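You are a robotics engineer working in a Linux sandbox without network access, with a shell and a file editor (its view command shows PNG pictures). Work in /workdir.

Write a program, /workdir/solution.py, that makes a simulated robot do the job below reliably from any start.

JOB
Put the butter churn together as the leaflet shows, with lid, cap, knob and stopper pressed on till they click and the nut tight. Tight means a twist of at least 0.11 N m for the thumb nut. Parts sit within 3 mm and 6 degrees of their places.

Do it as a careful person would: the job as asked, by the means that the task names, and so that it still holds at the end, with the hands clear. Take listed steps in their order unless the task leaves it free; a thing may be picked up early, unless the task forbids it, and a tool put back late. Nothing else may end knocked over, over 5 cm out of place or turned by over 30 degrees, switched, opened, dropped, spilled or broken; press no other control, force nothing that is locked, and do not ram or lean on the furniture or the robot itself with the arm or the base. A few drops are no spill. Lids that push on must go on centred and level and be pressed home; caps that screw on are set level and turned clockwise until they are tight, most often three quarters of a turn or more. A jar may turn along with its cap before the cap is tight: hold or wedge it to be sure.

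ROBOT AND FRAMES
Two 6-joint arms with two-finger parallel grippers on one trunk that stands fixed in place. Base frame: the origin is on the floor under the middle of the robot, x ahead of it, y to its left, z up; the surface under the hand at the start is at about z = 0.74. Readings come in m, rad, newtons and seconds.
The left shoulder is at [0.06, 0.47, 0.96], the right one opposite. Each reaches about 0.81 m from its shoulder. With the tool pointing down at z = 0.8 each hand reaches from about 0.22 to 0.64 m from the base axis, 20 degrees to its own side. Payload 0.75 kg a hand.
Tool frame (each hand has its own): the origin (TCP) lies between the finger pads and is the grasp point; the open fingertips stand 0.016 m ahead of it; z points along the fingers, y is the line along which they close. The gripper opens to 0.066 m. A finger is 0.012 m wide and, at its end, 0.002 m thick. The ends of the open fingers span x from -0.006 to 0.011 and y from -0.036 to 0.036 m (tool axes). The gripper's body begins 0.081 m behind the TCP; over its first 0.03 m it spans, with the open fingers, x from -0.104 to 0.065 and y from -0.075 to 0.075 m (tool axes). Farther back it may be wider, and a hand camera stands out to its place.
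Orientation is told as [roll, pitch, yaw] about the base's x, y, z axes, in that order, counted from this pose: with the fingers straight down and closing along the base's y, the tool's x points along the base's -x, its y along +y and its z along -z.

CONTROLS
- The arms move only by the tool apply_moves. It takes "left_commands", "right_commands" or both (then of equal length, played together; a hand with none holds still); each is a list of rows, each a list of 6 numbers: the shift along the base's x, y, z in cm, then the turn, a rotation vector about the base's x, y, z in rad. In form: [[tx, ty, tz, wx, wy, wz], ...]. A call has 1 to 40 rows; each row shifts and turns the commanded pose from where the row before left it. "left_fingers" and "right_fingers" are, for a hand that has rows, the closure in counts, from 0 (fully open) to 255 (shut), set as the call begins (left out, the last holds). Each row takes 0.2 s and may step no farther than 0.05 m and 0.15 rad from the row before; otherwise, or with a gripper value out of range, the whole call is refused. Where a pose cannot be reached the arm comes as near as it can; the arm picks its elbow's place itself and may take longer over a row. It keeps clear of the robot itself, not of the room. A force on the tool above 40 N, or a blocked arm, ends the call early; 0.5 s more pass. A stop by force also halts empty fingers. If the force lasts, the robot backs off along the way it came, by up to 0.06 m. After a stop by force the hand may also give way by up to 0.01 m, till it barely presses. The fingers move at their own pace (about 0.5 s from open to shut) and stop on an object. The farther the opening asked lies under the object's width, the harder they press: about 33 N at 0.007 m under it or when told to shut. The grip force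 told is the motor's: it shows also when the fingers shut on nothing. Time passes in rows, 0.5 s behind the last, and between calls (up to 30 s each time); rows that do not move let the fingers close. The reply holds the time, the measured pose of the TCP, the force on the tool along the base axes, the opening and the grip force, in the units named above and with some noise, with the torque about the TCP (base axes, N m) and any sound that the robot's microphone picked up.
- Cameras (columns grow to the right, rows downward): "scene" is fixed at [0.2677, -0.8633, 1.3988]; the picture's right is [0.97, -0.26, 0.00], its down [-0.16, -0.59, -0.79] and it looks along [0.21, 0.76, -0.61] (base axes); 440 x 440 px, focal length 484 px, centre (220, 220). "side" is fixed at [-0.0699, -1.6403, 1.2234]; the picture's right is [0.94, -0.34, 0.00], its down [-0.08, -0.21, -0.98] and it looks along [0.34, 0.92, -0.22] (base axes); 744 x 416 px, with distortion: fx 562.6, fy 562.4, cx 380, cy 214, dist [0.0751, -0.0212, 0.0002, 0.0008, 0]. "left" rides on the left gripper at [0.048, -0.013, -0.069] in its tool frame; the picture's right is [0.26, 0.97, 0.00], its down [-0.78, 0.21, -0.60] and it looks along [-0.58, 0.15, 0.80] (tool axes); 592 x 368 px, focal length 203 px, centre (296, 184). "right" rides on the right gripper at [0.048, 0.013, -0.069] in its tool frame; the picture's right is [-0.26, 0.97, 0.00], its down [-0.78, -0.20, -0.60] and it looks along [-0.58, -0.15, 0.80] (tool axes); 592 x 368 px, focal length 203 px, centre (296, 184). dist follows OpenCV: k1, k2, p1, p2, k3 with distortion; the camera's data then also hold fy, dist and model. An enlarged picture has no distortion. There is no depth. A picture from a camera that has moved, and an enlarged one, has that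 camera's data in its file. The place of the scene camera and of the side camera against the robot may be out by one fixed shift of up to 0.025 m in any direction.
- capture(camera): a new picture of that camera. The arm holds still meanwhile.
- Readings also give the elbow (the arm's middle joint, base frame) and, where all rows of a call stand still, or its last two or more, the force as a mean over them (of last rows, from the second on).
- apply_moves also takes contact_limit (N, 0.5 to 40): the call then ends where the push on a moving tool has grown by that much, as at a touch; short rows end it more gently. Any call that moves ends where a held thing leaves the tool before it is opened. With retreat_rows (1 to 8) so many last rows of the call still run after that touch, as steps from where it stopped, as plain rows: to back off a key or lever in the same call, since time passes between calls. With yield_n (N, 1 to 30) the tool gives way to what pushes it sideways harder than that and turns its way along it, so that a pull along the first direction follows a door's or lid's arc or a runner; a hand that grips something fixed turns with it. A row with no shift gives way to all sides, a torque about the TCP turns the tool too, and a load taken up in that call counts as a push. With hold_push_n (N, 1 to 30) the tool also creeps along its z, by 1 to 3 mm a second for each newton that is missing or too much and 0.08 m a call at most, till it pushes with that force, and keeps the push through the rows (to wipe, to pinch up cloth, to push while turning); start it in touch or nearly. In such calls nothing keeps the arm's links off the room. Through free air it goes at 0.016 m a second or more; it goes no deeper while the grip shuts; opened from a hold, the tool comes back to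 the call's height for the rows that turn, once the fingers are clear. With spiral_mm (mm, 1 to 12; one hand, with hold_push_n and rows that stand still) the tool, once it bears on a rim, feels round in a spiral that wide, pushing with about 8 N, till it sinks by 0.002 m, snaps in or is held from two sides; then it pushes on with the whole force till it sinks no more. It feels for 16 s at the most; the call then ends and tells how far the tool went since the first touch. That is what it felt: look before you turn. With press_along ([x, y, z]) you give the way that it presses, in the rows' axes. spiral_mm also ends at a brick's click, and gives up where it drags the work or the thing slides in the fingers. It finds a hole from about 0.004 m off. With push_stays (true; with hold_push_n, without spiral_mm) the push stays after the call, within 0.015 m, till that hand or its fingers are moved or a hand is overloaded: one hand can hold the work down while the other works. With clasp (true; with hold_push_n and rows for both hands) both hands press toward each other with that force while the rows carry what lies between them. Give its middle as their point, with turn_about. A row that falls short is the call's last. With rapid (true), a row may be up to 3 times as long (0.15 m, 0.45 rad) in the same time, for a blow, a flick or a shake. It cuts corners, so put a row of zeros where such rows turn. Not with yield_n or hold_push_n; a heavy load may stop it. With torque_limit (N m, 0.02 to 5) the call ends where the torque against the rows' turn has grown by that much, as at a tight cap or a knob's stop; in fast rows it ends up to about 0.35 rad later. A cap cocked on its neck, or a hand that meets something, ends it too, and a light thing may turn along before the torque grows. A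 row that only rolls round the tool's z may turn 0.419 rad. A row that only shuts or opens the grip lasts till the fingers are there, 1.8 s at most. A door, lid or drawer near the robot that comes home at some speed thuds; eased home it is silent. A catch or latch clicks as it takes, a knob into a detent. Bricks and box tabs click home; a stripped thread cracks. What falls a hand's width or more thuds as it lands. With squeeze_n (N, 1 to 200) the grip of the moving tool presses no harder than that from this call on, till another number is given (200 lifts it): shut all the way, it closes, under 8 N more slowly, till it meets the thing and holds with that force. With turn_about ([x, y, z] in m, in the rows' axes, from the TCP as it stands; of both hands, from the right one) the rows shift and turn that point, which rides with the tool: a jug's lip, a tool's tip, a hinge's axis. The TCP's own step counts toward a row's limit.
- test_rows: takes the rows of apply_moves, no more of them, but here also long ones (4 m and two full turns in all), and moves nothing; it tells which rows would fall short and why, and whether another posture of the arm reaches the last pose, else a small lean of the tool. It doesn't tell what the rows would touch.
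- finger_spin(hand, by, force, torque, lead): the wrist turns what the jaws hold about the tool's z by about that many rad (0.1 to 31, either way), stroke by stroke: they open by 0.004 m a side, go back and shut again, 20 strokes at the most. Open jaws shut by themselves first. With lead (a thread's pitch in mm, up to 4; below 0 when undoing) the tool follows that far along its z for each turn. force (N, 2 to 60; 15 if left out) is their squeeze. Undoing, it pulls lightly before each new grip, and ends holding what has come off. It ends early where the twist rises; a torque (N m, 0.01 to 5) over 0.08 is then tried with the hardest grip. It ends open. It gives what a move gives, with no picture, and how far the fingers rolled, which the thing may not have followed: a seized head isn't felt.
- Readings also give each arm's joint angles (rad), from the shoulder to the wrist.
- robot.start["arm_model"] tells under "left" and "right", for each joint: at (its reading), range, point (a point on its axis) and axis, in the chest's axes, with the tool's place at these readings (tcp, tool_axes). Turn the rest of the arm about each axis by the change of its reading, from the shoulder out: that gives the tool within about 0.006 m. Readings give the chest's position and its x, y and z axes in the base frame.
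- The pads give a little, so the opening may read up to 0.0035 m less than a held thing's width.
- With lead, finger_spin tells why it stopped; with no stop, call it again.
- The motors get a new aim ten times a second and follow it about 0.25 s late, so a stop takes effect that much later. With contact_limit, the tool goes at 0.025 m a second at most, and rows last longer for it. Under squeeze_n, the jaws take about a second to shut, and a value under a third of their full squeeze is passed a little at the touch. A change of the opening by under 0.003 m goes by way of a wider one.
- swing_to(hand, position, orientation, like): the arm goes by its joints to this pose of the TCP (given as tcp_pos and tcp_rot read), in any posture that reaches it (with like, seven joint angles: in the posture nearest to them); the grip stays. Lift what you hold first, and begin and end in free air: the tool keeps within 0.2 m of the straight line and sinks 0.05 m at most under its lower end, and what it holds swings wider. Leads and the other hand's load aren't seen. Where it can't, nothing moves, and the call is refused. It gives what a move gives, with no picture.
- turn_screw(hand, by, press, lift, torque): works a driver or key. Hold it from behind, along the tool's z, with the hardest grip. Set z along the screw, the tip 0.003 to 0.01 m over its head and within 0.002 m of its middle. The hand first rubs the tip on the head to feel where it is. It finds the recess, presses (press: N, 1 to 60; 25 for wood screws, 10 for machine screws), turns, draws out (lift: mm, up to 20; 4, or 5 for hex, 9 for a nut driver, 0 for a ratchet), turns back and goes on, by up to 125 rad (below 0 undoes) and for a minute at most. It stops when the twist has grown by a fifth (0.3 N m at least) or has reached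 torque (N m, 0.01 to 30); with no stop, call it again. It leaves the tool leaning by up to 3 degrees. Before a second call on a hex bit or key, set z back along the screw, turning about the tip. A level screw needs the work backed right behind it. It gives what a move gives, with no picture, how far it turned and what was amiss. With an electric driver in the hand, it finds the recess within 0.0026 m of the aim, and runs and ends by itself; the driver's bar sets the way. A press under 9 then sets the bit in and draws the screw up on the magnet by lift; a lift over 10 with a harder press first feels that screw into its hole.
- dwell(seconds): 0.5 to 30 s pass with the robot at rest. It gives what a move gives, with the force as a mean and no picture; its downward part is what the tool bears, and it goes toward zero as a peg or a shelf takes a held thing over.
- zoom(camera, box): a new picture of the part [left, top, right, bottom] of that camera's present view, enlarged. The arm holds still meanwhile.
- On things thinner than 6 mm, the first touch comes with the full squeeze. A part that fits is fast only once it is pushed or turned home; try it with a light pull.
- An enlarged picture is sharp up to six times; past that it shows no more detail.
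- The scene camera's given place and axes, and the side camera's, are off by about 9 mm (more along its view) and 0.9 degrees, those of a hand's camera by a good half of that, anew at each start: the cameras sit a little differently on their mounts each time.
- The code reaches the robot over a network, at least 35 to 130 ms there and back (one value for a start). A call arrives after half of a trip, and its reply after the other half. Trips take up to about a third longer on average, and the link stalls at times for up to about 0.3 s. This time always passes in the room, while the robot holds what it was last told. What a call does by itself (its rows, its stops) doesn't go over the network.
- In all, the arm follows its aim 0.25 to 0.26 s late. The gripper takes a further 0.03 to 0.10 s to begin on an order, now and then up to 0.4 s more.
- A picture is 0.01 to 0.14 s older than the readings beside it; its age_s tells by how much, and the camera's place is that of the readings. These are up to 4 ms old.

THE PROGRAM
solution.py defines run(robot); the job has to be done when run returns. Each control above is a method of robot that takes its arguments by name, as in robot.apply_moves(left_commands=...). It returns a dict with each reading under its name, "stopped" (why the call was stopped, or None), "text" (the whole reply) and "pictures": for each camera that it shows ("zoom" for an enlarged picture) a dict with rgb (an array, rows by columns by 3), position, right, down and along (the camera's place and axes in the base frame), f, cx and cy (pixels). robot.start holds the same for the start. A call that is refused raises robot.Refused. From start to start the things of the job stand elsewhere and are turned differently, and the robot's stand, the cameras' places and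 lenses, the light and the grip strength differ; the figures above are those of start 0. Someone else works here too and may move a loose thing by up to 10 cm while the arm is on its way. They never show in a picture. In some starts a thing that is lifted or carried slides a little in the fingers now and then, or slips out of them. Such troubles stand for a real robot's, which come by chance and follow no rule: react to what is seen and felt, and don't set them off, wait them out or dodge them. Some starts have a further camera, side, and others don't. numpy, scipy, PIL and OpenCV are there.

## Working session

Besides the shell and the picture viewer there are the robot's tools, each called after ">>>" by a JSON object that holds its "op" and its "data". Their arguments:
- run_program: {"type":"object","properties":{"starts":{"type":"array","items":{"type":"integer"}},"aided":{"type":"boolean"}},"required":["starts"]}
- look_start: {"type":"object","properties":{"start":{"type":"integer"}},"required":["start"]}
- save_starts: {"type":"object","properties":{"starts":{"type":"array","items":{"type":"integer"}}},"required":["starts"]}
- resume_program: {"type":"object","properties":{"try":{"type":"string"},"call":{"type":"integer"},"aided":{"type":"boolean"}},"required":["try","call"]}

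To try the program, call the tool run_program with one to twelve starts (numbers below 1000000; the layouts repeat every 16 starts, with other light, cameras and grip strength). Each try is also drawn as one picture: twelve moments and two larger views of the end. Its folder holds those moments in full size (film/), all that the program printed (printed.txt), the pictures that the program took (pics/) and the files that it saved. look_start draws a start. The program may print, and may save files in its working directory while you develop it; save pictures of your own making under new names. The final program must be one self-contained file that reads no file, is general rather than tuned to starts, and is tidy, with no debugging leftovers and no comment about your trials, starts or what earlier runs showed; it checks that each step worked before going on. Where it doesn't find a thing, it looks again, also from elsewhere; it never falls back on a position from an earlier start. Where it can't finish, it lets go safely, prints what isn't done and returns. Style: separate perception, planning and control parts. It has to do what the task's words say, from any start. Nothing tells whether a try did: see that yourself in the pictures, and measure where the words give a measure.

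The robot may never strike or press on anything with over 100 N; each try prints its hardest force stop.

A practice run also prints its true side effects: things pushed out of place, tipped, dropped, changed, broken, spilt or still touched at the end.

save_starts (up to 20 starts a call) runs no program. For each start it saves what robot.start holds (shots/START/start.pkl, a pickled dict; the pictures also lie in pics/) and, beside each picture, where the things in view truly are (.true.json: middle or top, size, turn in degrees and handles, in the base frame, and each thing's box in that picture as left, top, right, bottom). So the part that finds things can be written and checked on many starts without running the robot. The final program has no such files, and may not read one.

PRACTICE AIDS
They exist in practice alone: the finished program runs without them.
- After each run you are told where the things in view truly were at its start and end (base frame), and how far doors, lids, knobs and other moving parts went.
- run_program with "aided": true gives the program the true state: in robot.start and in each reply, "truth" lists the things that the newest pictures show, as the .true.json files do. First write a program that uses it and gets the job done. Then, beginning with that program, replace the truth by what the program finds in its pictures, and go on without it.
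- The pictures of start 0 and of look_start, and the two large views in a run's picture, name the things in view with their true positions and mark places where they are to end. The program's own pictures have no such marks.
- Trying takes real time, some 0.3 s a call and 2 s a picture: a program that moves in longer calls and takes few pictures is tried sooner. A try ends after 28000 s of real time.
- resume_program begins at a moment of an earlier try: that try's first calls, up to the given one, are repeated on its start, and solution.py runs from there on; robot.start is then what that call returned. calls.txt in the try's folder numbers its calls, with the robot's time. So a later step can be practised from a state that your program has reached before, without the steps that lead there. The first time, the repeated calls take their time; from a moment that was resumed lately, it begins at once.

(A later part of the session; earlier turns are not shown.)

```bash
cd /workdir; awk '/===== nut/,/===== knob/' runs/050_start61/log.txt | grep -v 'miss \|  lean\|track \|sight \|truth [ljpgwcks]' | cut -c1-200 | head -90; for s in 49 53 54; do echo "--- $s";  awk '/===== nut/,/===== knob/' runs/050_start$s/log.txt | grep  'REL\|first\|truth nut\|scout\|closer\|SETB' | cut -c1-200 | head -24; done
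```

```text
[315 460s] ===== nut
[328 482s]   gripped 0.0253 20.9 [ 1.5 -0.6 19.2] tilt 179.7 yaw -174.5 [ 0.12  0.83  1.27 -0.04  1.02  0.06]
[330 484s]   load 0.75 0.55 [ 1.5 -0.  18.8] tilt 179.4 yaw -174.6 0.0253 v105
[335 492s]   INSPECT wheel 0.61 1.00 n436 [ 0.1  0.  -0.1] tilt 0.6 yaw 132.1 v109
[336 492s]   load 0.78 0.90 [ 1.4 -0.  18.9] tilt 179.4 yaw -174.6 0.0253 v110
[343 504s]   load 0.77 0.85 [ 1.5 -0.  18.8] tilt 179.5 yaw -174.6 0.0253 v114
[344 506s]   lower 8.0 [1.37 0.29 1.01] [1.7 5.  9.5]
[345 508s]   lower 3.0 [1.37 0.39 1.01] [ 1.6  3.7 10.6]
[346 508s]   load 0.79 0.85 [ 1.5  0.  18.7] tilt 178.9 yaw -174.7 0.0253 v115
[347 508s]   REL nut [-0.4 -0.4  8.1] tilt 0.4 yaw -0.1
[347 508s]    truth nut [0.233, -0.008, 0.923] -40.0 tilt 0 [0.917, 0.929]
[349 511s]   first press [-0.4 -1.9 -2.3] [229.2  -0.8 938.1]
[351 526s]   first stroke [ 5.2 11.3  5.4] [232.    0.5 941. ] 2.8261451291260773
[352 528s]   first open [3.  8.1 2. ] [231.9   0.5 940.8] 0.0384
[353 528s]   first height [1.65 4.78 2.38]
[353 528s]    truth nut [0.254, 0.04, 0.883] -117.0 tilt 180 [0.877, 0.889]
[375 572s] SETBACK the nut has shifted 
[375 572s]    truth nut [0.255, 0.04, 0.883] -117.0 tilt 180 [0.877, 0.889]
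[375 572s]    truth base [0.33, -0.264, 0.444] -90.0 tilt 0 [0.39, 0.499]
[386 594s]   INSPECT wheel 0.64 0.80 n414 [-0.3  0.3  0. ] tilt 0.4 yaw 133.5 v127
[387 594s]   INSPECT nut 0.27 0.78 n185 [-0.   1.8  2. ] tilt 2.3 yaw -0.0 v128
[387 594s]    truth nut [0.255, 0.04, 0.883] -117.0 tilt 180 [0.877, 0.889]
[387 594s] SETBACK the nut is not where it was 
[387 594s]    truth nut [0.255, 0.04, 0.883] -117.0 tilt 180 [0.877, 0.889]
[387 594s]    truth base [0.33, -0.264, 0.444] -90.0 tilt 0 [0.39, 0.499]
[403 606s] on churn nut 0.67 m0.54 [252.6  44.8 880.1] tilt 1.4 yaw -178.8 err[-2  5  3] T180
[417 633s]   gripped 0.0259 21.3 [ 0.7 -0.7 20.5] tilt 179.9 yaw -75.4 [-1.12  0.5   1.4  -0.01  1.3   0.17]
[421 638s]   load 0.61 0.87 [ 0.2  0.2 19.1] tilt 179.5 yaw -75.3 0.0257 v140
[426 644s]   INSPECT wheel 0.67 0.89 n377 [-0.1  0.3 -0.2] tilt 0.2 yaw 133.5 v144
[427 644s]   load 0.64 0.70 [ 0.1  0.2 19.1] tilt 179.1 yaw -75.3 0.0257 v145
[432 652s]   load 0.64 0.71 [ 0.2  0.1 19.1] tilt 179.6 yaw -75.3 0.0257 v148
[433 655s]   lower 8.0 [-0.83 -1.59  3.33] [ 4.2 -8.9 12.4]
[434 657s]   lower 5.3 [-0.89 -1.56  3.22] [  4.5 -12.4  15.9]
[435 657s]   load 0.62 0.71 [-0.5  0.2 18.6] tilt 177.5 yaw -75.2 0.0252 v149
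[436 657s]   REL nut [ 1.7  0.2 11.1] tilt 2.2 yaw 0.1
[436 657s]    truth nut [0.232, -0.01, 0.927] -53.0 tilt 177 [0.92, 0.934]
[451 672s]   load 0.63 0.65 [-0.3  0.2 16.6] tilt 176.7 yaw -75.3 0.0249 v157
[453 672s]   load 0.61 0.64 [-0.3  0.1 16.6] tilt 176.7 yaw -75.2 0.0249 v159
[454 675s]   lower 8.0 [ 0.1   0.68 -0.16] [-2.6  5.5  0.8]
[455 675s]   load 0.65 0.63 [-0.3  0.1 16.6] tilt 176.5 yaw -75.2 0.0249 v160
[456 675s]   REL nut [-0.7  0.   6.7] tilt 0.6 yaw 0.1
[456 675s]    truth nut [0.233, -0.008, 0.922] -50.0 tilt 179 [0.916, 0.928]
[458 678s]   first press [-2.1  4.7 -5.2] [238.1   0.7 933.5]
[460 690s]   first stroke [ 0.1 -0.6 -4.3] [237.8   0.8 931.5] 2.842368359435402
[461 691s]   first open [ 1.7 -5.7 -1.6] [238.    0.7 931.8] 0.0382
[462 691s]   first height [ 1.69 -0.81 -8.28]
[463 693s]    truth nut [0.233, -0.008, 0.916] 93.0 tilt 180 [0.91, 0.922]
[487 750s]   stroke False 2.8435224932763137 0.039306495436232596 5.8 [  4.3 -10.8   2.1]
[501 787s]   stroke False 2.8458262578606504 0.02283084444541392 4.6 [ 2.3 -9.9  2.7]
[511 819s]   stroke False 2.8461051429308952 0.025952247233002813 3.5 [-5.5 12.9 -4.3]
[525 857s]   stroke False 2.8407486631300354 -0.03233339736916299 2.4 [ 0.7 -2.4 -1.3]
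[537 891s]   stroke False 2.843143091927146 0.033333707858574625 1.2 [-6.  13.3 -4.3]
[549 930s]   stroke False 2.8382387972699306 -0.016574716065649326 0.1 [-2.7  4.9  1.6]
[559 965s]   stroke False 2.84366248757699 0.024111701641726744 0.0 [ 0.6 -4.4  2.2]
[573 1002s]   stroke False 2.844775170330837 0.015178134057008368 0.0 [-2.6  5.3 -3.9]
[585 1038s]   stroke False 2.8436377975676885 0.0059810371500145015 0.0 [-2.4  5.2 -3.1]
[601 1080s]   stroke False 2.8369985450684854 -0.008327308923582103 0.0 [-1.6  5.3 -1.7]
[613 1115s]   stroke False 2.8357668255929465 0.014169316592275712 0.0 [-4.6  8.6 -2.1]
[627 1153s]   stroke False 2.847332818222217 0.0644028134277665 0.0 [ 2.2 -6.2  3.2]
[634 1172s] SETBACK the nut does not get tight 
[634 1172s]    truth nut [0.235, -0.006, 0.916] 163.0 tilt 180 [0.91, 0.922]
[634 1172s]    truth base [0.33, -0.264, 0.444] -90.0 tilt 0 [0.39, 0.499]
[645 1194s]   INSPECT wheel 0.69 0.80 n452 [-0.5  0.2  0.4] tilt 0.7 yaw 134.0 v210
[646 1194s]   INSPECT nut 0.61 0.78 n188 [-0.3  0.2  1.2] tilt 1.1 yaw -0.0 v211
[646 1194s]    truth nut [0.235, -0.006, 0.916] 163.0 tilt 180 [0.91, 0.922]
[674 1248s] SETBACK the nut is not in the grip 
[674 1248s]    truth nut [0.234, -0.006, 0.916] 167.0 tilt 180 [0.91, 0.922]
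[674 1248s]    truth base [0.33, -0.264, 0.444] -90.0 tilt 0 [0.39, 0.499]
[685 1271s]   INSPECT wheel 0.44 0.89 n370 [ 1.3 -0.4  6.6] tilt 3.0 yaw 159.6 v223
[686 1271s]   INSPECT nut 0.17 0.73 n187 [ 2.3 -1.  40. ] tilt 3.6 yaw -4.9 v224
[686 1271s]    truth nut [0.234, -0.006, 0.916] 167.0 tilt 180 [0.91, 0.922]
[686 1271s] SETBACK the nut is not where it was 
[686 1271s]    truth nut [0.234, -0.006, 0.916] 167.0 tilt 180 [0.91, 0.922]
[686 1271s]    truth base [0.33, -0.264, 0.444] -90.0 tilt 0 [0.39, 0.499]
[698 1282s] on churn nut 0.63 m0.57 [234.7   7.4 912.9] tilt 4.4 yaw 177.8 err[ 1 13  4] T180
[704 1289s]   INSPECT wheel 0.46 0.92 n375 [ 1.6 -0.9  5.2] tilt 1.9 yaw 173.7 v233
[705 1289s]   INSPECT nut 0.20 0.57 n188 [ 0.5 -4.9 35.8] tilt 1.3 yaw -5.5 v234
[705 1289s]    truth nut [0.234, -0.006, 0.916] 167.0 tilt 180 [0.91, 0.922]
[705 1289s] SETBACK the nut is not where it was 
[705 1289s]    truth nut [0.234, -0.006, 0.916] 167.0 tilt 180 [0.91, 0.922]
[705 1289s]    truth base [0.33, -0.264, 0.444] -90.0 tilt 0 [0.39, 0.499]
[715 1301s] on churn nut 0.64 m0.61 [236.1   7.5 912.5] tilt 4.0 yaw 177.6 err[ 2 13  3] T180
[721 1308s]   INSPECT wheel 0.45 0.85 n395 [0.1 0.4 0.5] tilt 1.7 yaw -168.9 v243
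[722 1308s]   INSPECT nut 0.23 0.44 n189 [ 0.7  2.3 24.9] tilt 2.6 yaw -6.0 v244
[722 1308s]    truth nut [0.234, -0.006, 0.916] 167.0 tilt 180 [0.91, 0.922]
[722 1308s] SETBACK the nut is not where it was 
[722 1308s]    truth nut [0.234, -0.006, 0.916] 167.0 tilt 180 [0.91, 0.922]
[722 1308s]    truth base [0.33, -0.264, 0.444] -90.0 tilt 0 [0.39, 0.499]
[727 1327s] END ['jar', 'paddle', 'lid', 'gear', 'cap', 'wheel'] cpu 117
--- 49
[369 572s]   REL nut [0.1 0.3 7.2] tilt 0.5 yaw -0.2
[369 572s]    truth nut [0.237, -0.003, 0.922] -4.0 tilt 0 [0.916, 0.928]
[371 576s]   first press [ -4.  -11.3  -5.1] [234.5   0.1 937.6]
[373 588s]   first stroke [-0.1 -0.5 -1.5] [235.3   2.2 938.7] 2.839346802339235
[374 589s]   first open [3.  7.  2.2] [235.7   1.8 938.6] 0.0381
[375 589s]   first height [0.22 6.42 1.17]
[375 589s]    truth nut [0.213, 0.036, 0.746] 55.0 tilt 0 [0.74, 0.752]
[395 632s] SETBACK the nut has shifted 
[395 632s]    truth nut [0.213, 0.036, 0.746] 55.0 tilt 0 [0.74, 0.752]
[407 655s]    truth nut [0.213, 0.036, 0.746] 55.0 tilt 0 [0.74, 0.752]
[409 663s] SETBACK the nut has shifted 
[409 663s]    truth nut [0.213, 0.036, 0.746] 55.0 tilt 0 [0.74, 0.752]
[419 673s]    truth nut [0.213, 0.036, 0.746] 55.0 tilt 0 [0.74, 0.752]
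[421 680s] SETBACK the nut has shifted 
[421 680s]    truth nut [0.213, 0.036, 0.746] 55.0 tilt 0 [0.74, 0.752]
[431 691s]    truth nut [0.213, 0.036, 0.746] 55.0 tilt 0 [0.74, 0.752]
[431 691s] SETBACK the nut is not where it was 
[431 691s]    truth nut [0.213, 0.036, 0.746] 55.0 tilt 0 [0.74, 0.752]
[449 711s] scout nut 0.80 0.92 m0.77 n159 [211.6  39.9 744.4] tilt 1.8 yaw -0.1 err[-1  4  4] T0 cpu 84
[454 728s] SETBACK the left hand cannot take the nut 
[454 728s]    truth nut [0.213, 0.036, 0.746] 55.0 tilt 0 [0.74, 0.752]
[460 743s] SETBACK the left hand cannot take the nut 
[460 743s]    truth nut [0.213, 0.036, 0.746] 55.0 tilt 0 [0.74, 0.752]
[466 757s] SETBACK the left hand cannot take the nut 
--- 53
[321 488s]   REL nut [-0.2 -0.3  7.9] tilt 1.0 yaw -0.4
[321 488s]    truth nut [0.234, -0.003, 0.922] 61.0 tilt 0 [0.916, 0.929]
[323 492s]   first press [-0.7 -2.6 -1.5] [234.9  -2.1 935.1]
[325 503s]   first stroke [1.1 1.7 0.1] [235.8  -0.3 937.3] 2.836930480792115
[326 505s]   first open [0.4 2.2 1.3] [235.8  -0.2 937.3] 0.0382
[327 505s]   first height [0.54 5.53 2.27]
[327 505s]    truth nut [0.228, 0.091, 0.746] -96.0 tilt 0 [0.74, 0.752]
[345 544s] SETBACK the nut has shifted 
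[345 544s]    truth nut [0.228, 0.091, 0.746] -96.0 tilt 0 [0.74, 0.752]
[357 566s]    truth nut [0.228, 0.091, 0.746] -96.0 tilt 0 [0.74, 0.752]
[357 566s] SETBACK the nut is not where it was 
[357 566s]    truth nut [0.228, 0.091, 0.746] -96.0 tilt 0 [0.74, 0.752]
[375 586s] scout nut 0.59 1.00 m0.59 n96 [289.9 -41.  758.2] tilt 93.7 yaw 25.7 err[  64 -137   12] T0 cpu 68
[383 593s] SETBACK the right hand cannot take the nut 
[383 593s]    truth nut [0.228, 0.091, 0.746] -96.0 tilt 0 [0.74, 0.752]
[393 603s] SETBACK the right hand cannot take the nut 
[393 603s]    truth nut [0.228, 0.091, 0.746] -96.0 tilt 0 [0.74, 0.752]
[403 613s] SETBACK the right hand cannot take the nut 
[403 613s]    truth nut [0.228, 0.091, 0.746] -96.0 tilt 0 [0.74, 0.752]
[413 622s] SETBACK the right hand cannot take the nut 
[413 622s]    truth nut [0.228, 0.091, 0.746] -96.0 tilt 0 [0.74, 0.752]
[423 633s] SETBACK the right hand cannot take the nut 
[423 633s]    truth nut [0.228, 0.091, 0.746] -96.0 tilt 0 [0.74, 0.752]
--- 54
[447 701s]   REL nut [-0.8  0.2  7.1] tilt 0.2 yaw 0.3
[447 701s]    truth nut [0.237, -0.001, 0.922] 101.0 tilt 0 [0.916, 0.928]
[449 704s]   first press [ -4.  -10.7  -5. ] [234.8   4.3 935.1]
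[451 715s]   first stroke [3.6 5.7 0.9] [235.5   6.5 937.4] 2.835113239716941
[452 717s]   first open [4.1 7.9 1.9] [235.4   6.3 937.2] 0.0384
[453 717s]   first height [-0.64  6.08  0.25]
[453 717s]    truth nut [0.225, 0.042, 0.753] -138.0 tilt 90 [0.736, 0.77]
[471 755s] SETBACK the nut has shifted 
[471 755s]    truth nut [0.226, 0.042, 0.753] -138.0 tilt 90 [0.736, 0.77]
[483 778s]    truth nut [0.226, 0.042, 0.753] -138.0 tilt 90 [0.736, 0.77]
[483 778s] SETBACK the nut is not where it was 
[483 778s]    truth nut [0.226, 0.042, 0.753] -138.0 tilt 90 [0.736, 0.77]
[501 797s] scout nut 0.60 1.00 m0.60 n153 [185.   87.4 757.4] tilt 86.8 yaw -77.7 err[-47  45   5] T90 cpu 98
[508 812s] SETBACK the nut is not where it was 
[508 812s]    truth nut [0.226, 0.042, 0.753] -138.0 tilt 90 [0.736, 0.77]
[512 818s] scout nut 0.50 1.00 m0.50 n138 [300.   46.5 757.3] tilt 83.7 yaw -22.1 err[71 -1  5] T90 cpu 105
[519 822s] closer nut 0.36 1.00 m0.36 n126 [308.5  42.2 757.3] tilt 84.5 yaw -50.7 err[78 -4  5] T90 v179
[524 843s] scout nut 0.64 0.96 m0.63 n179 [228.1  43.7 757.5] tilt 90.1 yaw 43.3 err[-2  6  4] T90 cpu 107
[529 861s] SETBACK the left hand cannot take the nut 
[529 861s]    truth nut [0.226, 0.042, 0.753] -138.0 tilt 90 [0.736, 0.77]
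[536 875s] SETBACK the left hand cannot take the nut 
[536 875s]    truth nut [0.226, 0.042, 0.753] -138.0 tilt 90 [0.736, 0.77]
[544 891s] SETBACK the nut is not where it was 
[544 891s]    truth nut [0.226, 0.042, 0.753] -138.0 tilt 90 [0.736, 0.77]
```

```bash
cd /workdir; for f in runs/049_start*/log.txt; do echo "--- $f"; awk '/===== nut/,/===== knob/' $f | grep  'REL\|first\|truth nut' | cut -c1-200 | head -6; done
```

```text
--- runs/049_start11/log.txt
[324 483s]   REL nut [ 0.2 -0.3  7.1] tilt 0.2 yaw 0.2
[324 483s]    truth nut [0.236, 0.001, 0.923] 162.0 tilt 0 [0.917, 0.929]
[325 484s]   first press [2.6 6.4 8.2] [232.6   1.5 938.2]
[327 502s]   first stroke [1.9 2.8 8.9] [233.5  -0.6 936.4] 2.835582894207849
[329 505s]   first open [ 0.9  5.2 -0.5] [232.4  -0.1 937.6] 0.0383
[330 505s]    truth nut [0.235, 0.001, 0.923] -60.0 tilt 0 [0.917, 0.929]
--- runs/049_start16/log.txt
[337 492s]    truth nut [0.299, -0.25, 0.746] 6.0 tilt 0 [0.74, 0.752]
[371 537s]   REL nut [-0.3  0.2  7.2] tilt 1.0 yaw 0.2
[371 537s]    truth nut [0.239, -0.003, 0.922] 101.0 tilt 0 [0.916, 0.928]
[372 539s]   first press [-0.5 -2.5  5.9] [236.4  -3.3 942.2]
[374 556s]   first stroke [0.7 1.7 6.7] [236.9  -4.3 937.2] 2.838052037761625
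[376 559s]   first open [ 3.5 12.5  2.5] [236.7  -4.1 937.1] 0.0374
--- runs/049_start19/log.txt
[359 541s]    truth nut [0.484, -0.262, 0.754] 107.0 tilt 0 [0.748, 0.76]
[404 605s]    truth nut [0.222, 0.0, 0.937] -92.0 tilt 14 [0.927, 0.948]
[408 613s]    truth nut [0.214, -0.01, 0.944] -113.0 tilt 13 [0.935, 0.954]
[412 628s]    truth nut [0.263, -0.271, 0.765] -157.0 tilt 95 [0.748, 0.783]
[492 745s]    truth nut [0.3, -0.286, 0.752] -77.0 tilt 151 [0.739, 0.765]
[513 764s]    truth nut [0.3, -0.286, 0.752] -77.0 tilt 151 [0.739, 0.765]
--- runs/049_start21/log.txt
[334 506s]   REL nut [-0.1 -0.4  8.2] tilt 0.2 yaw -0.3
[334 506s]    truth nut [0.233, -0.002, 0.923] 61.0 tilt 0 [0.917, 0.93]
[335 508s]   first press [ -5.5 -12.8   2.2] [232.9  -1.9 933.1]
[337 522s]   first stroke [3.7 9.8 8.6] [233.4  -2.3 928.2] 2.83415532826211
[339 525s]   first open [ 0.2  0.2 -2. ] [233.3  -2.3 928.3] 0.0382
[340 525s]    truth nut [0.232, -0.002, 0.923] -166.0 tilt 0 [0.917, 0.929]
--- runs/049_start22/log.txt
[422 660s]   REL nut [ 0.3 -0.3  7.4] tilt 0.4 yaw -1.0
[422 660s]    truth nut [0.24, -0.003, 0.923] 135.0 tilt 0 [0.917, 0.929]
[423 662s]   first press [ -5.2 -10.4   2.4] [238.2   1.1 934.6]
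[425 678s]   first stroke [ 3.8 10.9  7.9] [236.9   0.1 929.1] 2.8347362929198074
[427 681s]   first open [-0.9 -1.5 -0.9] [237.8  -1.1 930.5] 0.0383
[428 681s]    truth nut [0.237, -0.003, 0.923] -93.0 tilt 0 [0.917, 0.929]
--- runs/049_start23/log.txt
[415 630s]   REL nut [-0.1 -0.1  7.1] tilt 1.1 yaw 0.3
[415 630s]    truth nut [0.244, 0.01, 0.922] -80.0 tilt 0 [0.916, 0.928]
[416 631s]   first press [ -3.9 -11.5   1.8] [246.3   7.2 936.4]
[418 646s]   first stroke [1.7 7.2 6.1] [243.7   6.7 930.7] 2.838864525234044
[420 649s]   first open [-0.8 -3.8 -0.4] [243.5   6.6 930.8] 0.0377
[421 649s]    truth nut [0.239, 0.013, 0.921] 51.0 tilt 0 [0.915, 0.927]
--- runs/049_start27/log.txt
[336 488s]   REL nut [-0.2 -0.8  7.6] tilt 0.4 yaw 0.2
[336 488s]    truth nut [0.237, 0.001, 0.922] 58.0 tilt 0 [0.916, 0.928]
[337 490s]   first press [ -4.5 -11.8  -0.7] [235.2   2.  933. ]
[339 505s]   first stroke [0.1 4.5 8.6] [231.8   2.2 930. ] 2.8332199080056246
[341 508s]   first open [-0.4  0.5 -1.2] [231.5   2.2 930. ] 0.0386
[342 508s]    truth nut [0.233, 0.005, 0.922] -132.0 tilt 0 [0.916, 0.928]
--- runs/049_start28/log.txt
[382 592s]    truth nut [0.239, 0.008, 0.929] -174.0 tilt 1 [0.923, 0.935]
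[398 612s]   REL nut [ 0.4 -0.4  7.6] tilt 0.6 yaw -0.0
[398 612s]    truth nut [0.237, 0.006, 0.922] -174.0 tilt 0 [0.916, 0.928]
[399 614s]   first press [ -7.3 -16.4   2.6] [233.2   6.1 939.3]
[401 630s]   first stroke [2.4 5.6 6.7] [233.9   6.3 933. ] 2.8402793880488146
[403 633s]   first open [-0.3 -1.7 -3.1] [233.1   6.9 933.5] 0.0384
--- runs/049_start33/log.txt
[401 646s]   REL nut [-0.6 -0.7  7.4] tilt 0.1 yaw 0.2
[401 646s]    truth nut [0.238, -0.002, 0.922] -4.0 tilt 0 [0.916, 0.928]
[402 648s]   first press [ -4.7 -12.8   0. ] [235.9   0.2 934.8]
[404 664s]   first stroke [ 5.2 11.4  5.6] [236.2  -0.5 924.3] 2.83516690230856
[406 667s]   first open [-0.1  0.8 -0.4] [236.4  -0.1 924.6] 0.0386
[407 667s]    truth nut [0.237, -0.002, 0.921] 128.0 tilt 0 [0.915, 0.927]
--- runs/049_start45/log.txt
[358 536s]   REL nut [-0.7  0.4  7.5] tilt 0.7 yaw 0.1
[358 536s]    truth nut [0.234, -0.006, 0.922] -40.0 tilt 0 [0.916, 0.928]
[359 538s]   first press [ -4.8 -11.    2.6] [231.5   1.5 935.8]
[361 552s]   first stroke [-0.7  0.4  4.4] [230.8   1.3 932.7] 2.8347254050037702
[363 555s]   first open [-3.  -7.7 -2.8] [231.3   1.8 937.3] 0.0383
[364 555s]    truth nut [0.232, -0.006, 0.921] 89.0 tilt 0 [0.915, 0.927]
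--- runs/049_start47/log.txt
[423 659s]   REL nut [-1.2  0.5  7.6] tilt 0.5 yaw 0.6
[423 659s]    truth nut [0.239, 0.0, 0.922] 136.0 tilt 0 [0.916, 0.928]
[424 661s]   first press [ -4.7 -11.2   2.7] [235.8   0.2 938.9]
[426 677s]   first stroke [ 2.4  5.2 12.8] [235.1  -1.4 932.8] 2.8253298951124624
[428 680s]   first open [-0.1  0.4 -0.2] [236.2  -2.  934.3] 0.0384
[429 680s]    truth nut [0.236, 0.0, 0.921] -95.0 tilt 0 [0.915, 0.927]
--- runs/049_start7/log.txt
[363 547s]   REL nut [-0.8  0.3  6.9] tilt 1.0 yaw 0.3
[363 547s]    truth nut [0.242, 0.011, 0.922] -83.0 tilt 0 [0.916, 0.928]
[364 549s]   first press [-0.3  0.   8.4] [245.8   5.8 934.4]
[366 564s]   first stroke [3.3 8.8 9.1] [246.3   5.8 930.7] 2.8346290454371372
[368 568s]   first open [1.7 4.4 1.5] [246.1   5.4 930.6] 0.0386
[369 568s]    truth nut [0.242, 0.01, 0.921] 52.0 tilt 0 [0.915, 0.927]
```

```bash
cd /workdir; grep -h 'INSPECT nut' runs/04[5-9]*/log.txt runs/050*/log.txt | awk '{print $5}' | sort -n | tr '\n' ' '; echo; grep -n 'FOUND\b.*=\|LIKELY.*=' src/*.py | head -3; ls runs/050_start57 | head -20; ls runs/050_start57/pics | sed -n '130,175p' | tr '\n' ' '
```

```text
0.17 0.20 0.22 0.23 0.24 0.25 0.27 0.27 0.27 0.28 0.61 0.61 0.62 0.65 0.65 0.66 0.66 0.66 0.67 0.67 0.67 0.67 0.68 0.68 0.69 0.69 0.70 0.70 0.70 0.70 0.70 0.70 0.70 0.70 0.70 0.71 0.71 0.71 0.71 0.71 0.72 0.72 0.72 0.72 0.72 0.73 0.73 0.73 0.73 0.73 0.73 0.73 0.73 0.73 0.73 0.73 0.73 0.73 0.74 0.74 0.74 0.74 0.74 0.74 0.74 0.74 0.74 0.74 0.74 0.75 0.75 0.75 0.75 0.76 0.76 0.77 0.78 
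src/c2_search.py:4:FOUND, LIKELY, SURE = 0.27, 0.42, 0.55
calls.txt
ck_cap.pkl
ck_gear.pkl
ck_jar.pkl
ck_lid.pkl
ck_paddle.pkl
ck_survey.pkl
ck_wheel.pkl
film
film.png
log.txt
pics
printed.txt
s022.jpg
s022.pkl
s024.jpg
s024.pkl
s026.jpg
s026.pkl
s028.jpg
144_zoom.png 145_zoom.json 145_zoom.png 146_zoom.json 146_zoom.png 147_zoom.json 147_zoom.png 148_zoom.json 148_zoom.png 150_zoom.json 150_zoom.png 152_zoom.json 152_zoom.png 155_zoom.json 155_zoom.png 157_zoom.json 157_zoom.png 161_zoom.json 161_zoom.png 164_zoom.json 164_zoom.png 165_zoom.json 165_zoom.png 166_zoom.json 166_zoom.png 168_zoom.json 168_zoom.png 170_zoom.json 170_zoom.png 171_zoom.json 171_zoom.png 173_zoom.json 173_zoom.png 174_zoom.json 174_zoom.png 183_zoom.json 183_zoom.png 184_zoom.json 184_zoom.png 187_zoom.json 187_zoom.png 188_zoom.json 188_zoom.png 189_zoom.json 189_zoom.png 190_zoom.json 
```

```bash
cd /workdir; cat src/c3_eye.py; cat src/c2_search.py
```

```text
def colour_share(shape, frame, view):
    """How well the picture's colours agree with the shape's materials."""
    spots, materials = shape.patches(carry(inverse(frame), view.eye))
    spots = carry(frame, spots)
    seen = view.shows(spots)
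    if not seen.any():
        return 0.5
    pixels = view.project(spots[seen]).astype(np.float32)[None]
    colours = cv2.remap(cv2.blur(view.rgb, (3, 3)), pixels, None, cv2.INTER_LINEAR)
    return float(material_maps(colours)[materials[seen], 0, np.arange(seen.sum())].mean())


def best_fit(shape, guesses, view, radius, freedom, depths=(0,), keep=4):
    """Searches a view round the guesses, nearer and farther too, and fits the likeliest."""
    size = float(np.ptp(shape.creases[:, :3], axis=0).max())
    grain = float(np.clip(size / 50, 0.4 * MM, 1.3 * MM))
    middle = shape.creases[:, :3].mean(axis=0)
    guesses = [shifted(guess, unit(carry(guess, middle) - view.eye) * depth) for guess in guesses for depth in depths]
    if size > 0.11 and radius > 0.007:
        guesses += [shifted(guesses[len(depths) // 2], way * share * radius) for share in (0.4, 0.8) for way in circle(8)]
    best = Fit(guesses[0])
    for _, guess in slide(shape, guesses, view, radius, grain)[:keep]:
        fit = fit_pose(shape, guess, [view], max(3.5 * grain, 2 * MM), freedom)
        fit.colour = colour_share(shape, fit.frame, view)
        if fit.merit > best.merit:
            best = fit
    if size > 0.07 and freedom[1] > 0.03:
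        best = rocked(shape, best, view, freedom)
    best.shown = best.count / max(len(shape.outline(carry(inverse(best.frame), view.eye))[0]), 1)
    return best


def rocked(shape, fit, view, freedom):
    """A tall or wide thing can fit at its foot and miss at its top: tries it leaning each way."""
    for lap in range(3):
        start = fit
        for way in circle(6) @ turn(Z * lap):
            other = fit_pose(shape, start.frame @ pose(rotation=turn(way * 2 * DEG)), [view], 3 * MM, freedom)
            if other.score > fit.score + 0.01 and other.count > 0.8 * fit.count:
                fit = other
        if fit is start:
            break
    fit.colour = colour_share(shape, fit.frame, view)
    return fit


def any_stance(part, fit, guess, measure):
    """Where a part does not fit upright, tries whether it leans on an edge or has fallen over."""
    if fit.merit >= SURE or part in (JAR, LID):
        return fit
    frame = fit.frame if fit.merit > 0.2 else guess
    point = carry(frame, Z * part.mark[0])
    uprights = [spun(heading(frame[:3, 0]) + spin * DEG, point - Z * part.mark[0])
                for spin in ((0, 10, -10) if part is GEAR else (0,))]
    stances = [[leaning for upright in uprights for leaning in leaning_poses(part, upright, (14, 28), 10)]]
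    stances += [fallen_poses(part, np.r_[point[:2], part.mark[0] + part.lowest(frame)], tilt) for tilt in part.lies]
    for other in map(measure, stances):
        if other.merit > fit.merit + 0.04:
            fit = other
    return fit


def discounted(part, fit, level=GROUND):
    """Marks down a fit that is mostly hidden, or far off the level on which the part must rest."""
    fit.score *= ramp(fit.shown, 0.2, 0.65) * ramp(abs(part.lowest(fit.frame) - level), 0.045, 0.025)
    return fit


def settled(part, fit, level=GROUND):
    fit.frame = shifted(fit.frame, Z * (level - part.lowest(fit.frame)))
    return fit


def search(part, surveys, known, mistaken, level=GROUND):
    """The best fit of a part in the surveys, away from the known parts and from places that have proved wrong."""
    known = {other: frame for other, frame in known.items() if other is not part}
    radius = 0.012 + 0.1 * part.size

    def measure(view, poses):
        view = copy.copy(view)
        view.screens = view.screens + [(other.shape, frame) for other, frame in known.items()
                                       if norm((frame[:3, 3] - poses[0][:3, 3])[:2]) < other.size + part.size]
        fit = best_fit(part.shape, poses, view, radius, (20 * MM, 0.2, 0.3))
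        return settled(part, discounted(part, fit, level), level)

    def is_free(view, point):
        hidden = (other.shape.hides(carry(inverse(frame), [point - Z * 0.01]), carry(inverse(frame), view.eye))[0]
                  for other, frame in known.items() if other is not JAR)
        return point[0] < FARTHEST and not any(hidden) and all(norm((point - wrong)[:2]) > 0.03 for wrong in mistaken)

    spots = sorted(((strength, survey.view, point) for survey in surveys for strength, point in survey.patches(part)
                    if is_free(survey.view, point)), key=lambda spot: -spot[0])
    tried = []
    for strength, view, point in spots[:12]:
        poses = standing_poses(part, point)
        fit = measure(view, poses)
        if fit.merit >= SURE:
            return fit
        tried.append((strength + fit.merit, view, poses[0], fit))
    best = Fit(pose())
    for _, view, guess, fit in sorted(tried, key=lambda entry: -entry[0])[:5]:
        best = max(best, any_stance(part, fit, guess, partial(measure, view)), key=lambda fit: fit.merit)
        if best.merit >= SURE:
            break
    return best


class HandCamera:
    """The camera on one hand. It measures its own place from the fingers, and the errors of the joints' readings
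    from things known to stand upright, so that it can tell where the fingers truly point."""

    ERROR_RANGE, ERROR_DRIFT = np.array([[0, 1, 1, 3, 3, 3], [0, 0.2, 0.2, 0.3, 0.2, 0.1]]) * DEG

    def __init__(self, robot, arm):
        self.robot, self.arm = robot, arm
        self.blank = View(robot.start["pictures"][arm.hand])
        self.given = inverse(arm.tool) @ self.blank.camera
        self.mount = self.given.copy()
        self.errors, self.covariance = np.zeros(6), np.diag(self.ERROR_RANGE ** 2)

    def joint_axes(self, tool):
        return self.arm.body.chain(self.arm.body.posture(tool))[0]

    def twist(self, tool):
        """The turn from the tool's pose as it is read to the true one."""
        return turn(self.errors @ self.joint_axes(tool))

    def as_read(self, hand):
        tool = hand
        for _ in range(2):
            tool = pose(hand[:3, 3], self.twist(tool).T @ hand[:3, :3])
        return tool

    @property
    def hand(self):
        tool = self.arm.tool
        return pose(tool[:3, 3], self.twist(tool) @ tool[:3, :3])

    def view(self, points=None, margin=0.0, screens=()):
        """A new picture, enlarged to the given points and a margin round them."""
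        self.blank.camera = self.hand @ self.mount
        picture = take_picture(self.robot, self.arm.hand, self.blank, points, margin)
        self.arm.notice(camera_pose(picture) @ inverse(self.given))
        hand = self.hand
        view = View(picture, hand @ self.mount, [(jaws(self.arm.width), hand), *screens])
        view.hand = hand
        return view

    def locate(self, shape, guesses, radius, freedom=(10 * MM, 0.08, 0.2), depths=(0,), screens=(), keep=4):
        """Finds a shape within a radius of the guesses, and looks closer where that pays."""
        corners = shape.creases[::5, :3]
        view = self.view(np.vstack([carry(guess, corners) for guess in guesses]), radius, screens)
        fit = best_fit(shape, guesses, view, radius, freedom, depths, keep)
        if fit.merit > 0.15 and radius > 0.25 * np.ptp(corners, axis=0).max():
            view = self.view(carry(fit.frame, corners), 3 * MM, screens)
            fit = best_fit(shape, [fit.frame], view, 3 * MM, freedom, (-2 * MM, 0, 2 * MM), 2)
        fit.hand = view.hand
        SHOW(view, shape, fit)  #dev
        return fit

    def track(self, shape, frame, screens=(), freedom=(3 * MM, 0.004, 0.003)):
        """Follows a shape whose turn is known and whose place is nearly so, even where little of it shows."""
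        view = self.view(carry(frame, shape.creases[::5, :3]), 7 * MM, screens)
        fit = max((fit_pose(shape, frame, [view], search * MM, freedom) for search in (1.5, 4)), key=lambda f: f.score)
        if fit.score < 0.65:
            slid = best_fit(shape, [frame], view, 9 * MM, freedom, (-4 * MM, 0, 4 * MM))
            fit = slid if slid.score > fit.score + 0.03 and slid.count > 0.6 * fit.count else fit
        fit.colour, fit.hand = colour_share(shape, fit.frame, view), view.hand
        SHOW(view, shape, fit)  #dev
        return fit

    def takes_in(self, points, hand):
        """Whether all the points would be in the picture with the hand in a pose."""
        self.blank.camera, self.blank.screens = hand @ self.mount, []
        return self.blank.shows(points, 10).all()

    def foresee(self, shape, frame, hand, screens=(), point=(0, 0, 0)):
        """How uncertain a point of a shape would be if it were measured with the hand in a pose."""
        self.blank.camera, self.blank.screens = hand @ self.mount, [(jaws(self.arm.width), hand), *screens]
        points, _, normals = self.blank.edges(shape, frame)
        _, rates = edge_misses(self.blank, frame, points, normals, 0.0)
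        prior = np.diag(1 / np.repeat((20 * MM, 0.03, 0.1), (3, 2, 1)) ** 2)
        return Fit(frame, spread_of_pose=np.linalg.inv(rates.T @ rates + prior)).doubt(point)

    def level(self, fit, noise):
        """A Kalman step on the joints' errors, from a thing that stands upright; moves the fit to match."""
        rates, before = self.joint_axes(self.arm.tool)[:, :2].T, self.twist(self.arm.tool)
        covariance = self.covariance + np.diag(self.ERROR_DRIFT ** 2)
        gain = covariance @ rates.T @ np.linalg.inv(rates @ covariance @ rates.T + np.eye(2) * noise ** 2)
        self.errors = self.errors + gain @ turn_vector(turn_onto(fit.frame[:3, 2], Z))[:2]
        self.covariance = covariance - gain @ rates @ covariance
        correction = self.twist(self.arm.tool) @ before.T
        fit.frame, fit.hand = (turned_about(frame, correction, fit.hand[:3, 3]) for frame in (fit.frame, fit.hand))

    def finger_views(self):
        """The fingers as they stand, wide and enlarged, in the tool's frame."""
        tips = carry(self.hand, [FINGERTIP + Y * side * self.arm.width / 2 for side in (-1, 1)])
        views = [self.view(), self.view(tips, 0.018)]
        for view in views:
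            view.camera, view.screens = self.given, []
        return [(jaws(self.arm.width), view) for view in views]

    def calibrate(self, sights):
        shapes, views = map(list, zip(*sights))
        guesses = [pose(unit(FINGERTIP - self.given[:3, 3]) * depth) for depth in np.arange(-14, 15, 4) * MM]
        fit = max((fit_pose(shapes, guess, views, 3 * MM, (6 * MM, 0.01, 0.01), pose())
                   for _, guess in slide(shapes[0], guesses, views[0], 0.016, 0.5 * MM)[:3]), key=lambda f: f.score)
        self.mount = inverse(fit.frame) @ self.given
        log('calib', self.arm.hand, round(fit.score, 2), fit.frame[:3, 3] * 1e3, turn_vector(fit.frame[:3, :3]) / DEG)  #dev
        return fit.score > 0.55


def take_picture(robot, camera, wide, points=None, margin=0.0):
    """The camera's whole picture, or the part of it that holds the points."""
    if points is not None:
        points = np.asarray(points)
        pixels = wide.project(points)
        border = (margin * (1.0 + 0.5 * np.linalg.norm(pixels - wide.centre, axis=1) / wide.f)
                  * np.array([wide.scale(point) for point in points]))[:, None]
        low, high = (np.clip(corner, 0, wide.size) for corner in
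                     ((pixels - border).min(axis=0), (pixels + border).max(axis=0)))
        share = max(np.max((high - low) / wide.size), 1 / 6)
        if share < 0.85:
            half = wide.size * share / 2
            middle = np.clip((low + high) / 2, half, wide.size - half)
            box = [int(round(v)) for v in (*(middle - half), *(middle + half))]
            return robot.zoom(camera=camera, box=box)["pictures"]["zoom"]
    return robot.capture(camera=camera)["pictures"][camera]


# The merit from which a fit counts as the part, and that from which no other stance or place is tried.
FOUND, LIKELY, SURE = 0.27, 0.42, 0.55

# Hue in degrees, its tolerance, and the least and greatest saturation of each coloured material.
HUES = {"red": (0, 14, 0.36, 1.0), "blue": (213, 22, 0.42, 1.0), "green": (122, 40, 0.2, 1.0),
        "wood": (28, 10, 0.33, 0.78), "brass": (42, 13, 0.62, 1.0), "ivory": (36, 22, 0.10, 0.36)}


def ramp(values, low, high):
    return np.clip((values - low) / (high - low), 0, 1)


def material_maps(rgb):
    """For each material, how well each pixel's colour suits it."""
    hue, saturation, value = cv2.split(cv2.cvtColor(rgb.astype(np.float32) / 255, cv2.COLOR_RGB2HSV))
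    maps = {name: ramp(np.abs(wrap(hue - middle, 360)), 1.5 * width, 0.7 * width) * ramp(value, 0.06, 0.14)
            * ramp(saturation, low - 0.06, low + 0.04) * ramp(saturation, high + 0.1, high)
            for name, (middle, width, low, high) in HUES.items()}
    maps["ivory"] = np.maximum(maps["ivory"], 0.75 * ramp(saturation, 0.25, 0.15)) * ramp(value, 0.25, 0.45)
    maps["black"] = ramp(value, 0.36, 0.2) * ramp(saturation * value, 0.12, 0.05)
    maps["steel"] = ramp(saturation, 0.35, 0.2) * ramp(value, 0.12, 0.25)
    return np.array([maps[name] for name in MATERIALS])


def direction_maps(view):
    """For each of eight directions, how clear an edge with that normal lies near each pixel."""
    across, down = (cv2.Sobel(view.blurred(0.7), cv2.CV_32F, *order) / 4 for order in ((1, 0), (0, 1)))
    xx, yy, xy = (np.mean(a * b, axis=2) for a, b in ((across, across), (down, down), (across, down)))
    power, angle = np.hypot(xx - yy, 2 * xy), np.arctan2(2 * xy, xx - yy) / 2
    clear = power / (power + max(0.05, 2.5 * np.sqrt(np.median(power))) ** 2)
    maps = [(clear * np.cos(angle - k * np.pi / 8) ** 12).astype(np.float32) for k in range(8)]
    return np.array([0.5 * m + 0.5 * cv2.dilate(m, np.ones((3, 3))) for m in maps])


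def aimed(view, point, scale, half):
    """The view turned toward a point, at so many pixels per metre there and so many to each side."""
    rotation = turn_onto(view.camera[:3, 2], point - view.eye) @ view.camera[:3, :3]
    f = scale * norm(point - view.eye)
    source, target = (np.array([[a, 0, c[0]], [0, a, c[1]], [0, 0, 1]])
                      for a, c in ((view.f, view.centre), (f, (half, half))))
    warp = source @ view.camera[:3, :3].T @ rotation @ np.linalg.inv(target)
    smooth = cv2.GaussianBlur(view.rgb, (0, 0), max(0.3, 0.4 * view.scale(point) / scale))
    rgb = cv2.warpPerspective(smooth, warp, (2 * half + 1,) * 2, flags=cv2.INTER_LINEAR | cv2.WARP_INVERSE_MAP,
                              borderMode=cv2.BORDER_REPLICATE)
    return View({"rgb": rgb, "f": f, "cx": half + 0.5, "cy": half + 0.5}, pose(view.eye, rotation))


def slide(shape, guesses, view, radius, grain):
    """Slides each guessed pose across the view; gives (score, pose) at its best place, best first."""
    outlines = []
    for guess in guesses:
        points, _, _ = view.edges(shape, guess)
        outlines.append(carry(guess, points))
    shown = np.vstack(outlines)
    if len(shown) < 8:
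        return []
    middle = (shown.min(axis=0) + shown.max(axis=0)) / 2
    scale = min(1 / grain, view.scale(middle))
    travel = int(radius * scale) + 1
    size = int(np.linalg.norm(shown - middle, axis=1).max() * scale * 1.3) + 2
    local = aimed(view, middle, scale, travel + size)
    local.screens = view.screens
    maps = np.concatenate([direction_maps(local), material_maps(local.rgb)])
    windows = np.lib.stride_tricks.sliding_window_view(maps, (2 * travel + 1,) * 2, axis=(1, 2))
    offsets = np.hypot(*np.mgrid[-travel:travel + 1, -travel:travel + 1]) / travel
    results = []
    for guess in guesses:
        _, pixels, normals = local.edges(shape, guess)
        spots, materials = shape.patches(carry(inverse(guess), view.eye))
        seen = local.shows(carry(guess, spots))
        directions = np.round(np.arctan2(normals[:, 1], normals[:, 0]) * 8 / np.pi).astype(int) % 8
        scores = -0.05 * offsets ** 2
        for weight, layers, places in ((0.7, directions, pixels),
                                       (0.3, 8 + materials[seen], local.project(carry(guess, spots[seen])))):
            some = np.random.default_rng(0).permutation(len(layers))[:300]
            if len(some):
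                columns, rows = np.clip(np.round(places[some]).astype(int) - travel, 0, 2 * size).T
                scores = scores + weight * windows[layers[some], rows, columns].mean(axis=0)
        row, column = np.unravel_index(np.argmax(scores), scores.shape)
        ray = local.ray(local.centre + (column - travel, row - travel))
        results.append((scores[row, column], turned_about(guess, turn_onto(middle - view.eye, ray), view.eye)))
    return sorted(results, key=lambda result: -result[0])


class Survey:
    """A view spread out on a level, in which the patches that may be parts are picked out."""

    STEP = 2 * MM

    def __init__(self, view, middle, radius):
        offsets = np.arange(-radius, radius, self.STEP)
        self.view = view
        self.points = np.dstack([*np.meshgrid(middle[0] + offsets, middle[1] + offsets),
                                 np.full((len(offsets),) * 2, middle[2])])
        self.free = view.shows(self.points.reshape(-1, 3)).reshape(self.points.shape[:2])
        smooth = cv2.GaussianBlur(view.rgb, (0, 0), max(0.4, 0.3 * view.scale(middle) * self.STEP))
        rgb = cv2.remap(smooth, view.project(self.points).astype(np.float32), None, cv2.INTER_LINEAR,
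                        borderMode=cv2.BORDER_REPLICATE)
        self.materials = dict(zip(MATERIALS, material_maps(rgb)))
        self.tones, ground = (np.log(image + np.float32(20)) for image in (rgb, cv2.medianBlur(rgb, 35)))
        self.contrast = ramp(np.abs(self.tones - ground).max(axis=2), 0.04, 0.2)
        self.inside = ndimage.binary_erosion(self.free, iterations=2)

    def blobs(self, material, radius):
        """How much more of a material there is at each place than round it."""
        suits = self.materials[material]
        if material in ("ivory", "steel"):
            suits = 0.3 * (1 - self.materials["green"]) + 0.7 * np.maximum(suits, 0.6 * self.materials["steel"])
            suits = suits * self.contrast
        inner, outer = (cv2.GaussianBlur((suits * self.inside).astype(np.float32), (0, 0), share * radius / self.STEP,
                                         borderType=cv2.BORDER_CONSTANT) for share in (0.6, 1.3))
        return inner - outer

    def rings(self, radii):
        """How well edges follow circles of these radii round each place."""
        across, down = (cv2.Sobel(self.tones.mean(axis=2), cv2.CV_32F, *order) / 4 for order in ((1, 0), (0, 1)))
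        edges = (across + 1j * down) ** 2
        edges *= self.inside / (np.abs(edges) + 0.05 ** 2)
        reach = int(max(radii) / self.STEP) + 4
        offsets = np.add.outer(1j * np.arange(-reach, reach + 1), np.arange(-reach, reach + 1))
        kernel = sum(np.exp(-0.5 * (np.abs(offsets) - radius / self.STEP) ** 2) for radius in radii)
        return signal.fftconvolve(edges, kernel / kernel.sum() * np.exp(-2j * np.angle(offsets)), "same").real

    def patches(self, part):
        """The places where the part's mark may be, as (strength, point). The glass shows by the rings of its foot."""
        strength = self.rings(JAR_RINGS * MM) if part is JAR else self.blobs(part.material, part.mark[1])
        peaks = (strength > 0.07) & (strength == ndimage.maximum_filter(strength, int(3 * part.mark[1] / self.STEP)))
        level = self.points[0, 0, 2] + part.mark[0] - 0.01
        return [(float(value), self.view.on_level(self.view.project(point), level))
                for value, point in zip(strength[peaks], self.points[peaks])]

    def boards(self):
        """Places on the green boards, a centimetre apart."""
        green = ndimage.binary_opening((self.materials["green"] > 0.5) & self.free, iterations=8)
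        return self.points[::5, ::5, :2][green[::5, ::5]]

    def share(self, material, points):
        """How much of the ground at the points is of a material."""
        cells = np.round((np.asarray(points)[:, :2] - self.points[0, 0, :2]) / self.STEP).astype(int)
        columns, rows = np.clip(cells, 0, len(self.free) - 1).T
        free = self.free[rows, columns]
        return float(self.materials[material][rows, columns][free].mean()) if free.any() else 0.0


def standing_poses(part, point):
    """The part upright, turned every way, with its mark at a point."""
    return [spun(angle, point - Z * part.mark[0]) for angle in np.arange(0, part.period or DEG, 10 * DEG)]


def spun_poses(part, frame, most=7.5 * DEG):
    """The part turned either way, by so much at most."""
    most, step = min(most, part.period / 2), (2.5 if most < 10 * DEG else 5) * DEG
    return [frame @ spun(k * step) for k in sorted(range(-round(most / step), round(most / step) + 1), key=abs)]


def leaning_poses(part, frame, angles, count):
    """The part tipped about its mark by these angles (degrees) in all directions."""
    pivot = carry(frame, Z * part.mark[0])
    return [turned_about(frame, turn(way * angle * DEG), pivot) for angle in angles for way in circle(count)]


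def fallen_poses(part, point, tilt):
    """The part on its side, with its mark over a point that was found for it standing."""
    spins = np.arange(0, part.period or DEG, 45 * DEG)
    poses = [frame for spin in spins
             for frame in leaning_poses(part, spun(spin, point - Z * part.mark[0]), [tilt], 24)]
    return [shifted(frame, Z * (point[2] - part.mark[0] - part.lowest(frame))) for frame in poses]
```

```bash
cd /workdir/runs/050_start57; python3 ../../tools.py /workdir/tmp/o.png 3 1 v130.jpg v131.jpg v139.jpg v169.jpg v173.jpg v178.jpg; ls v13*.jpg v17*.jpg | tr '\n' ' '
```

```text
v130.jpg v131.jpg v132.jpg v133.jpg v134.jpg v135.jpg v136.jpg v137.jpg v138.jpg v139.jpg v170.jpg v171.jpg v172.jpg v173.jpg v174.jpg v175.jpg v176.jpg v177.jpg v178.jpg v179.jpg 
```

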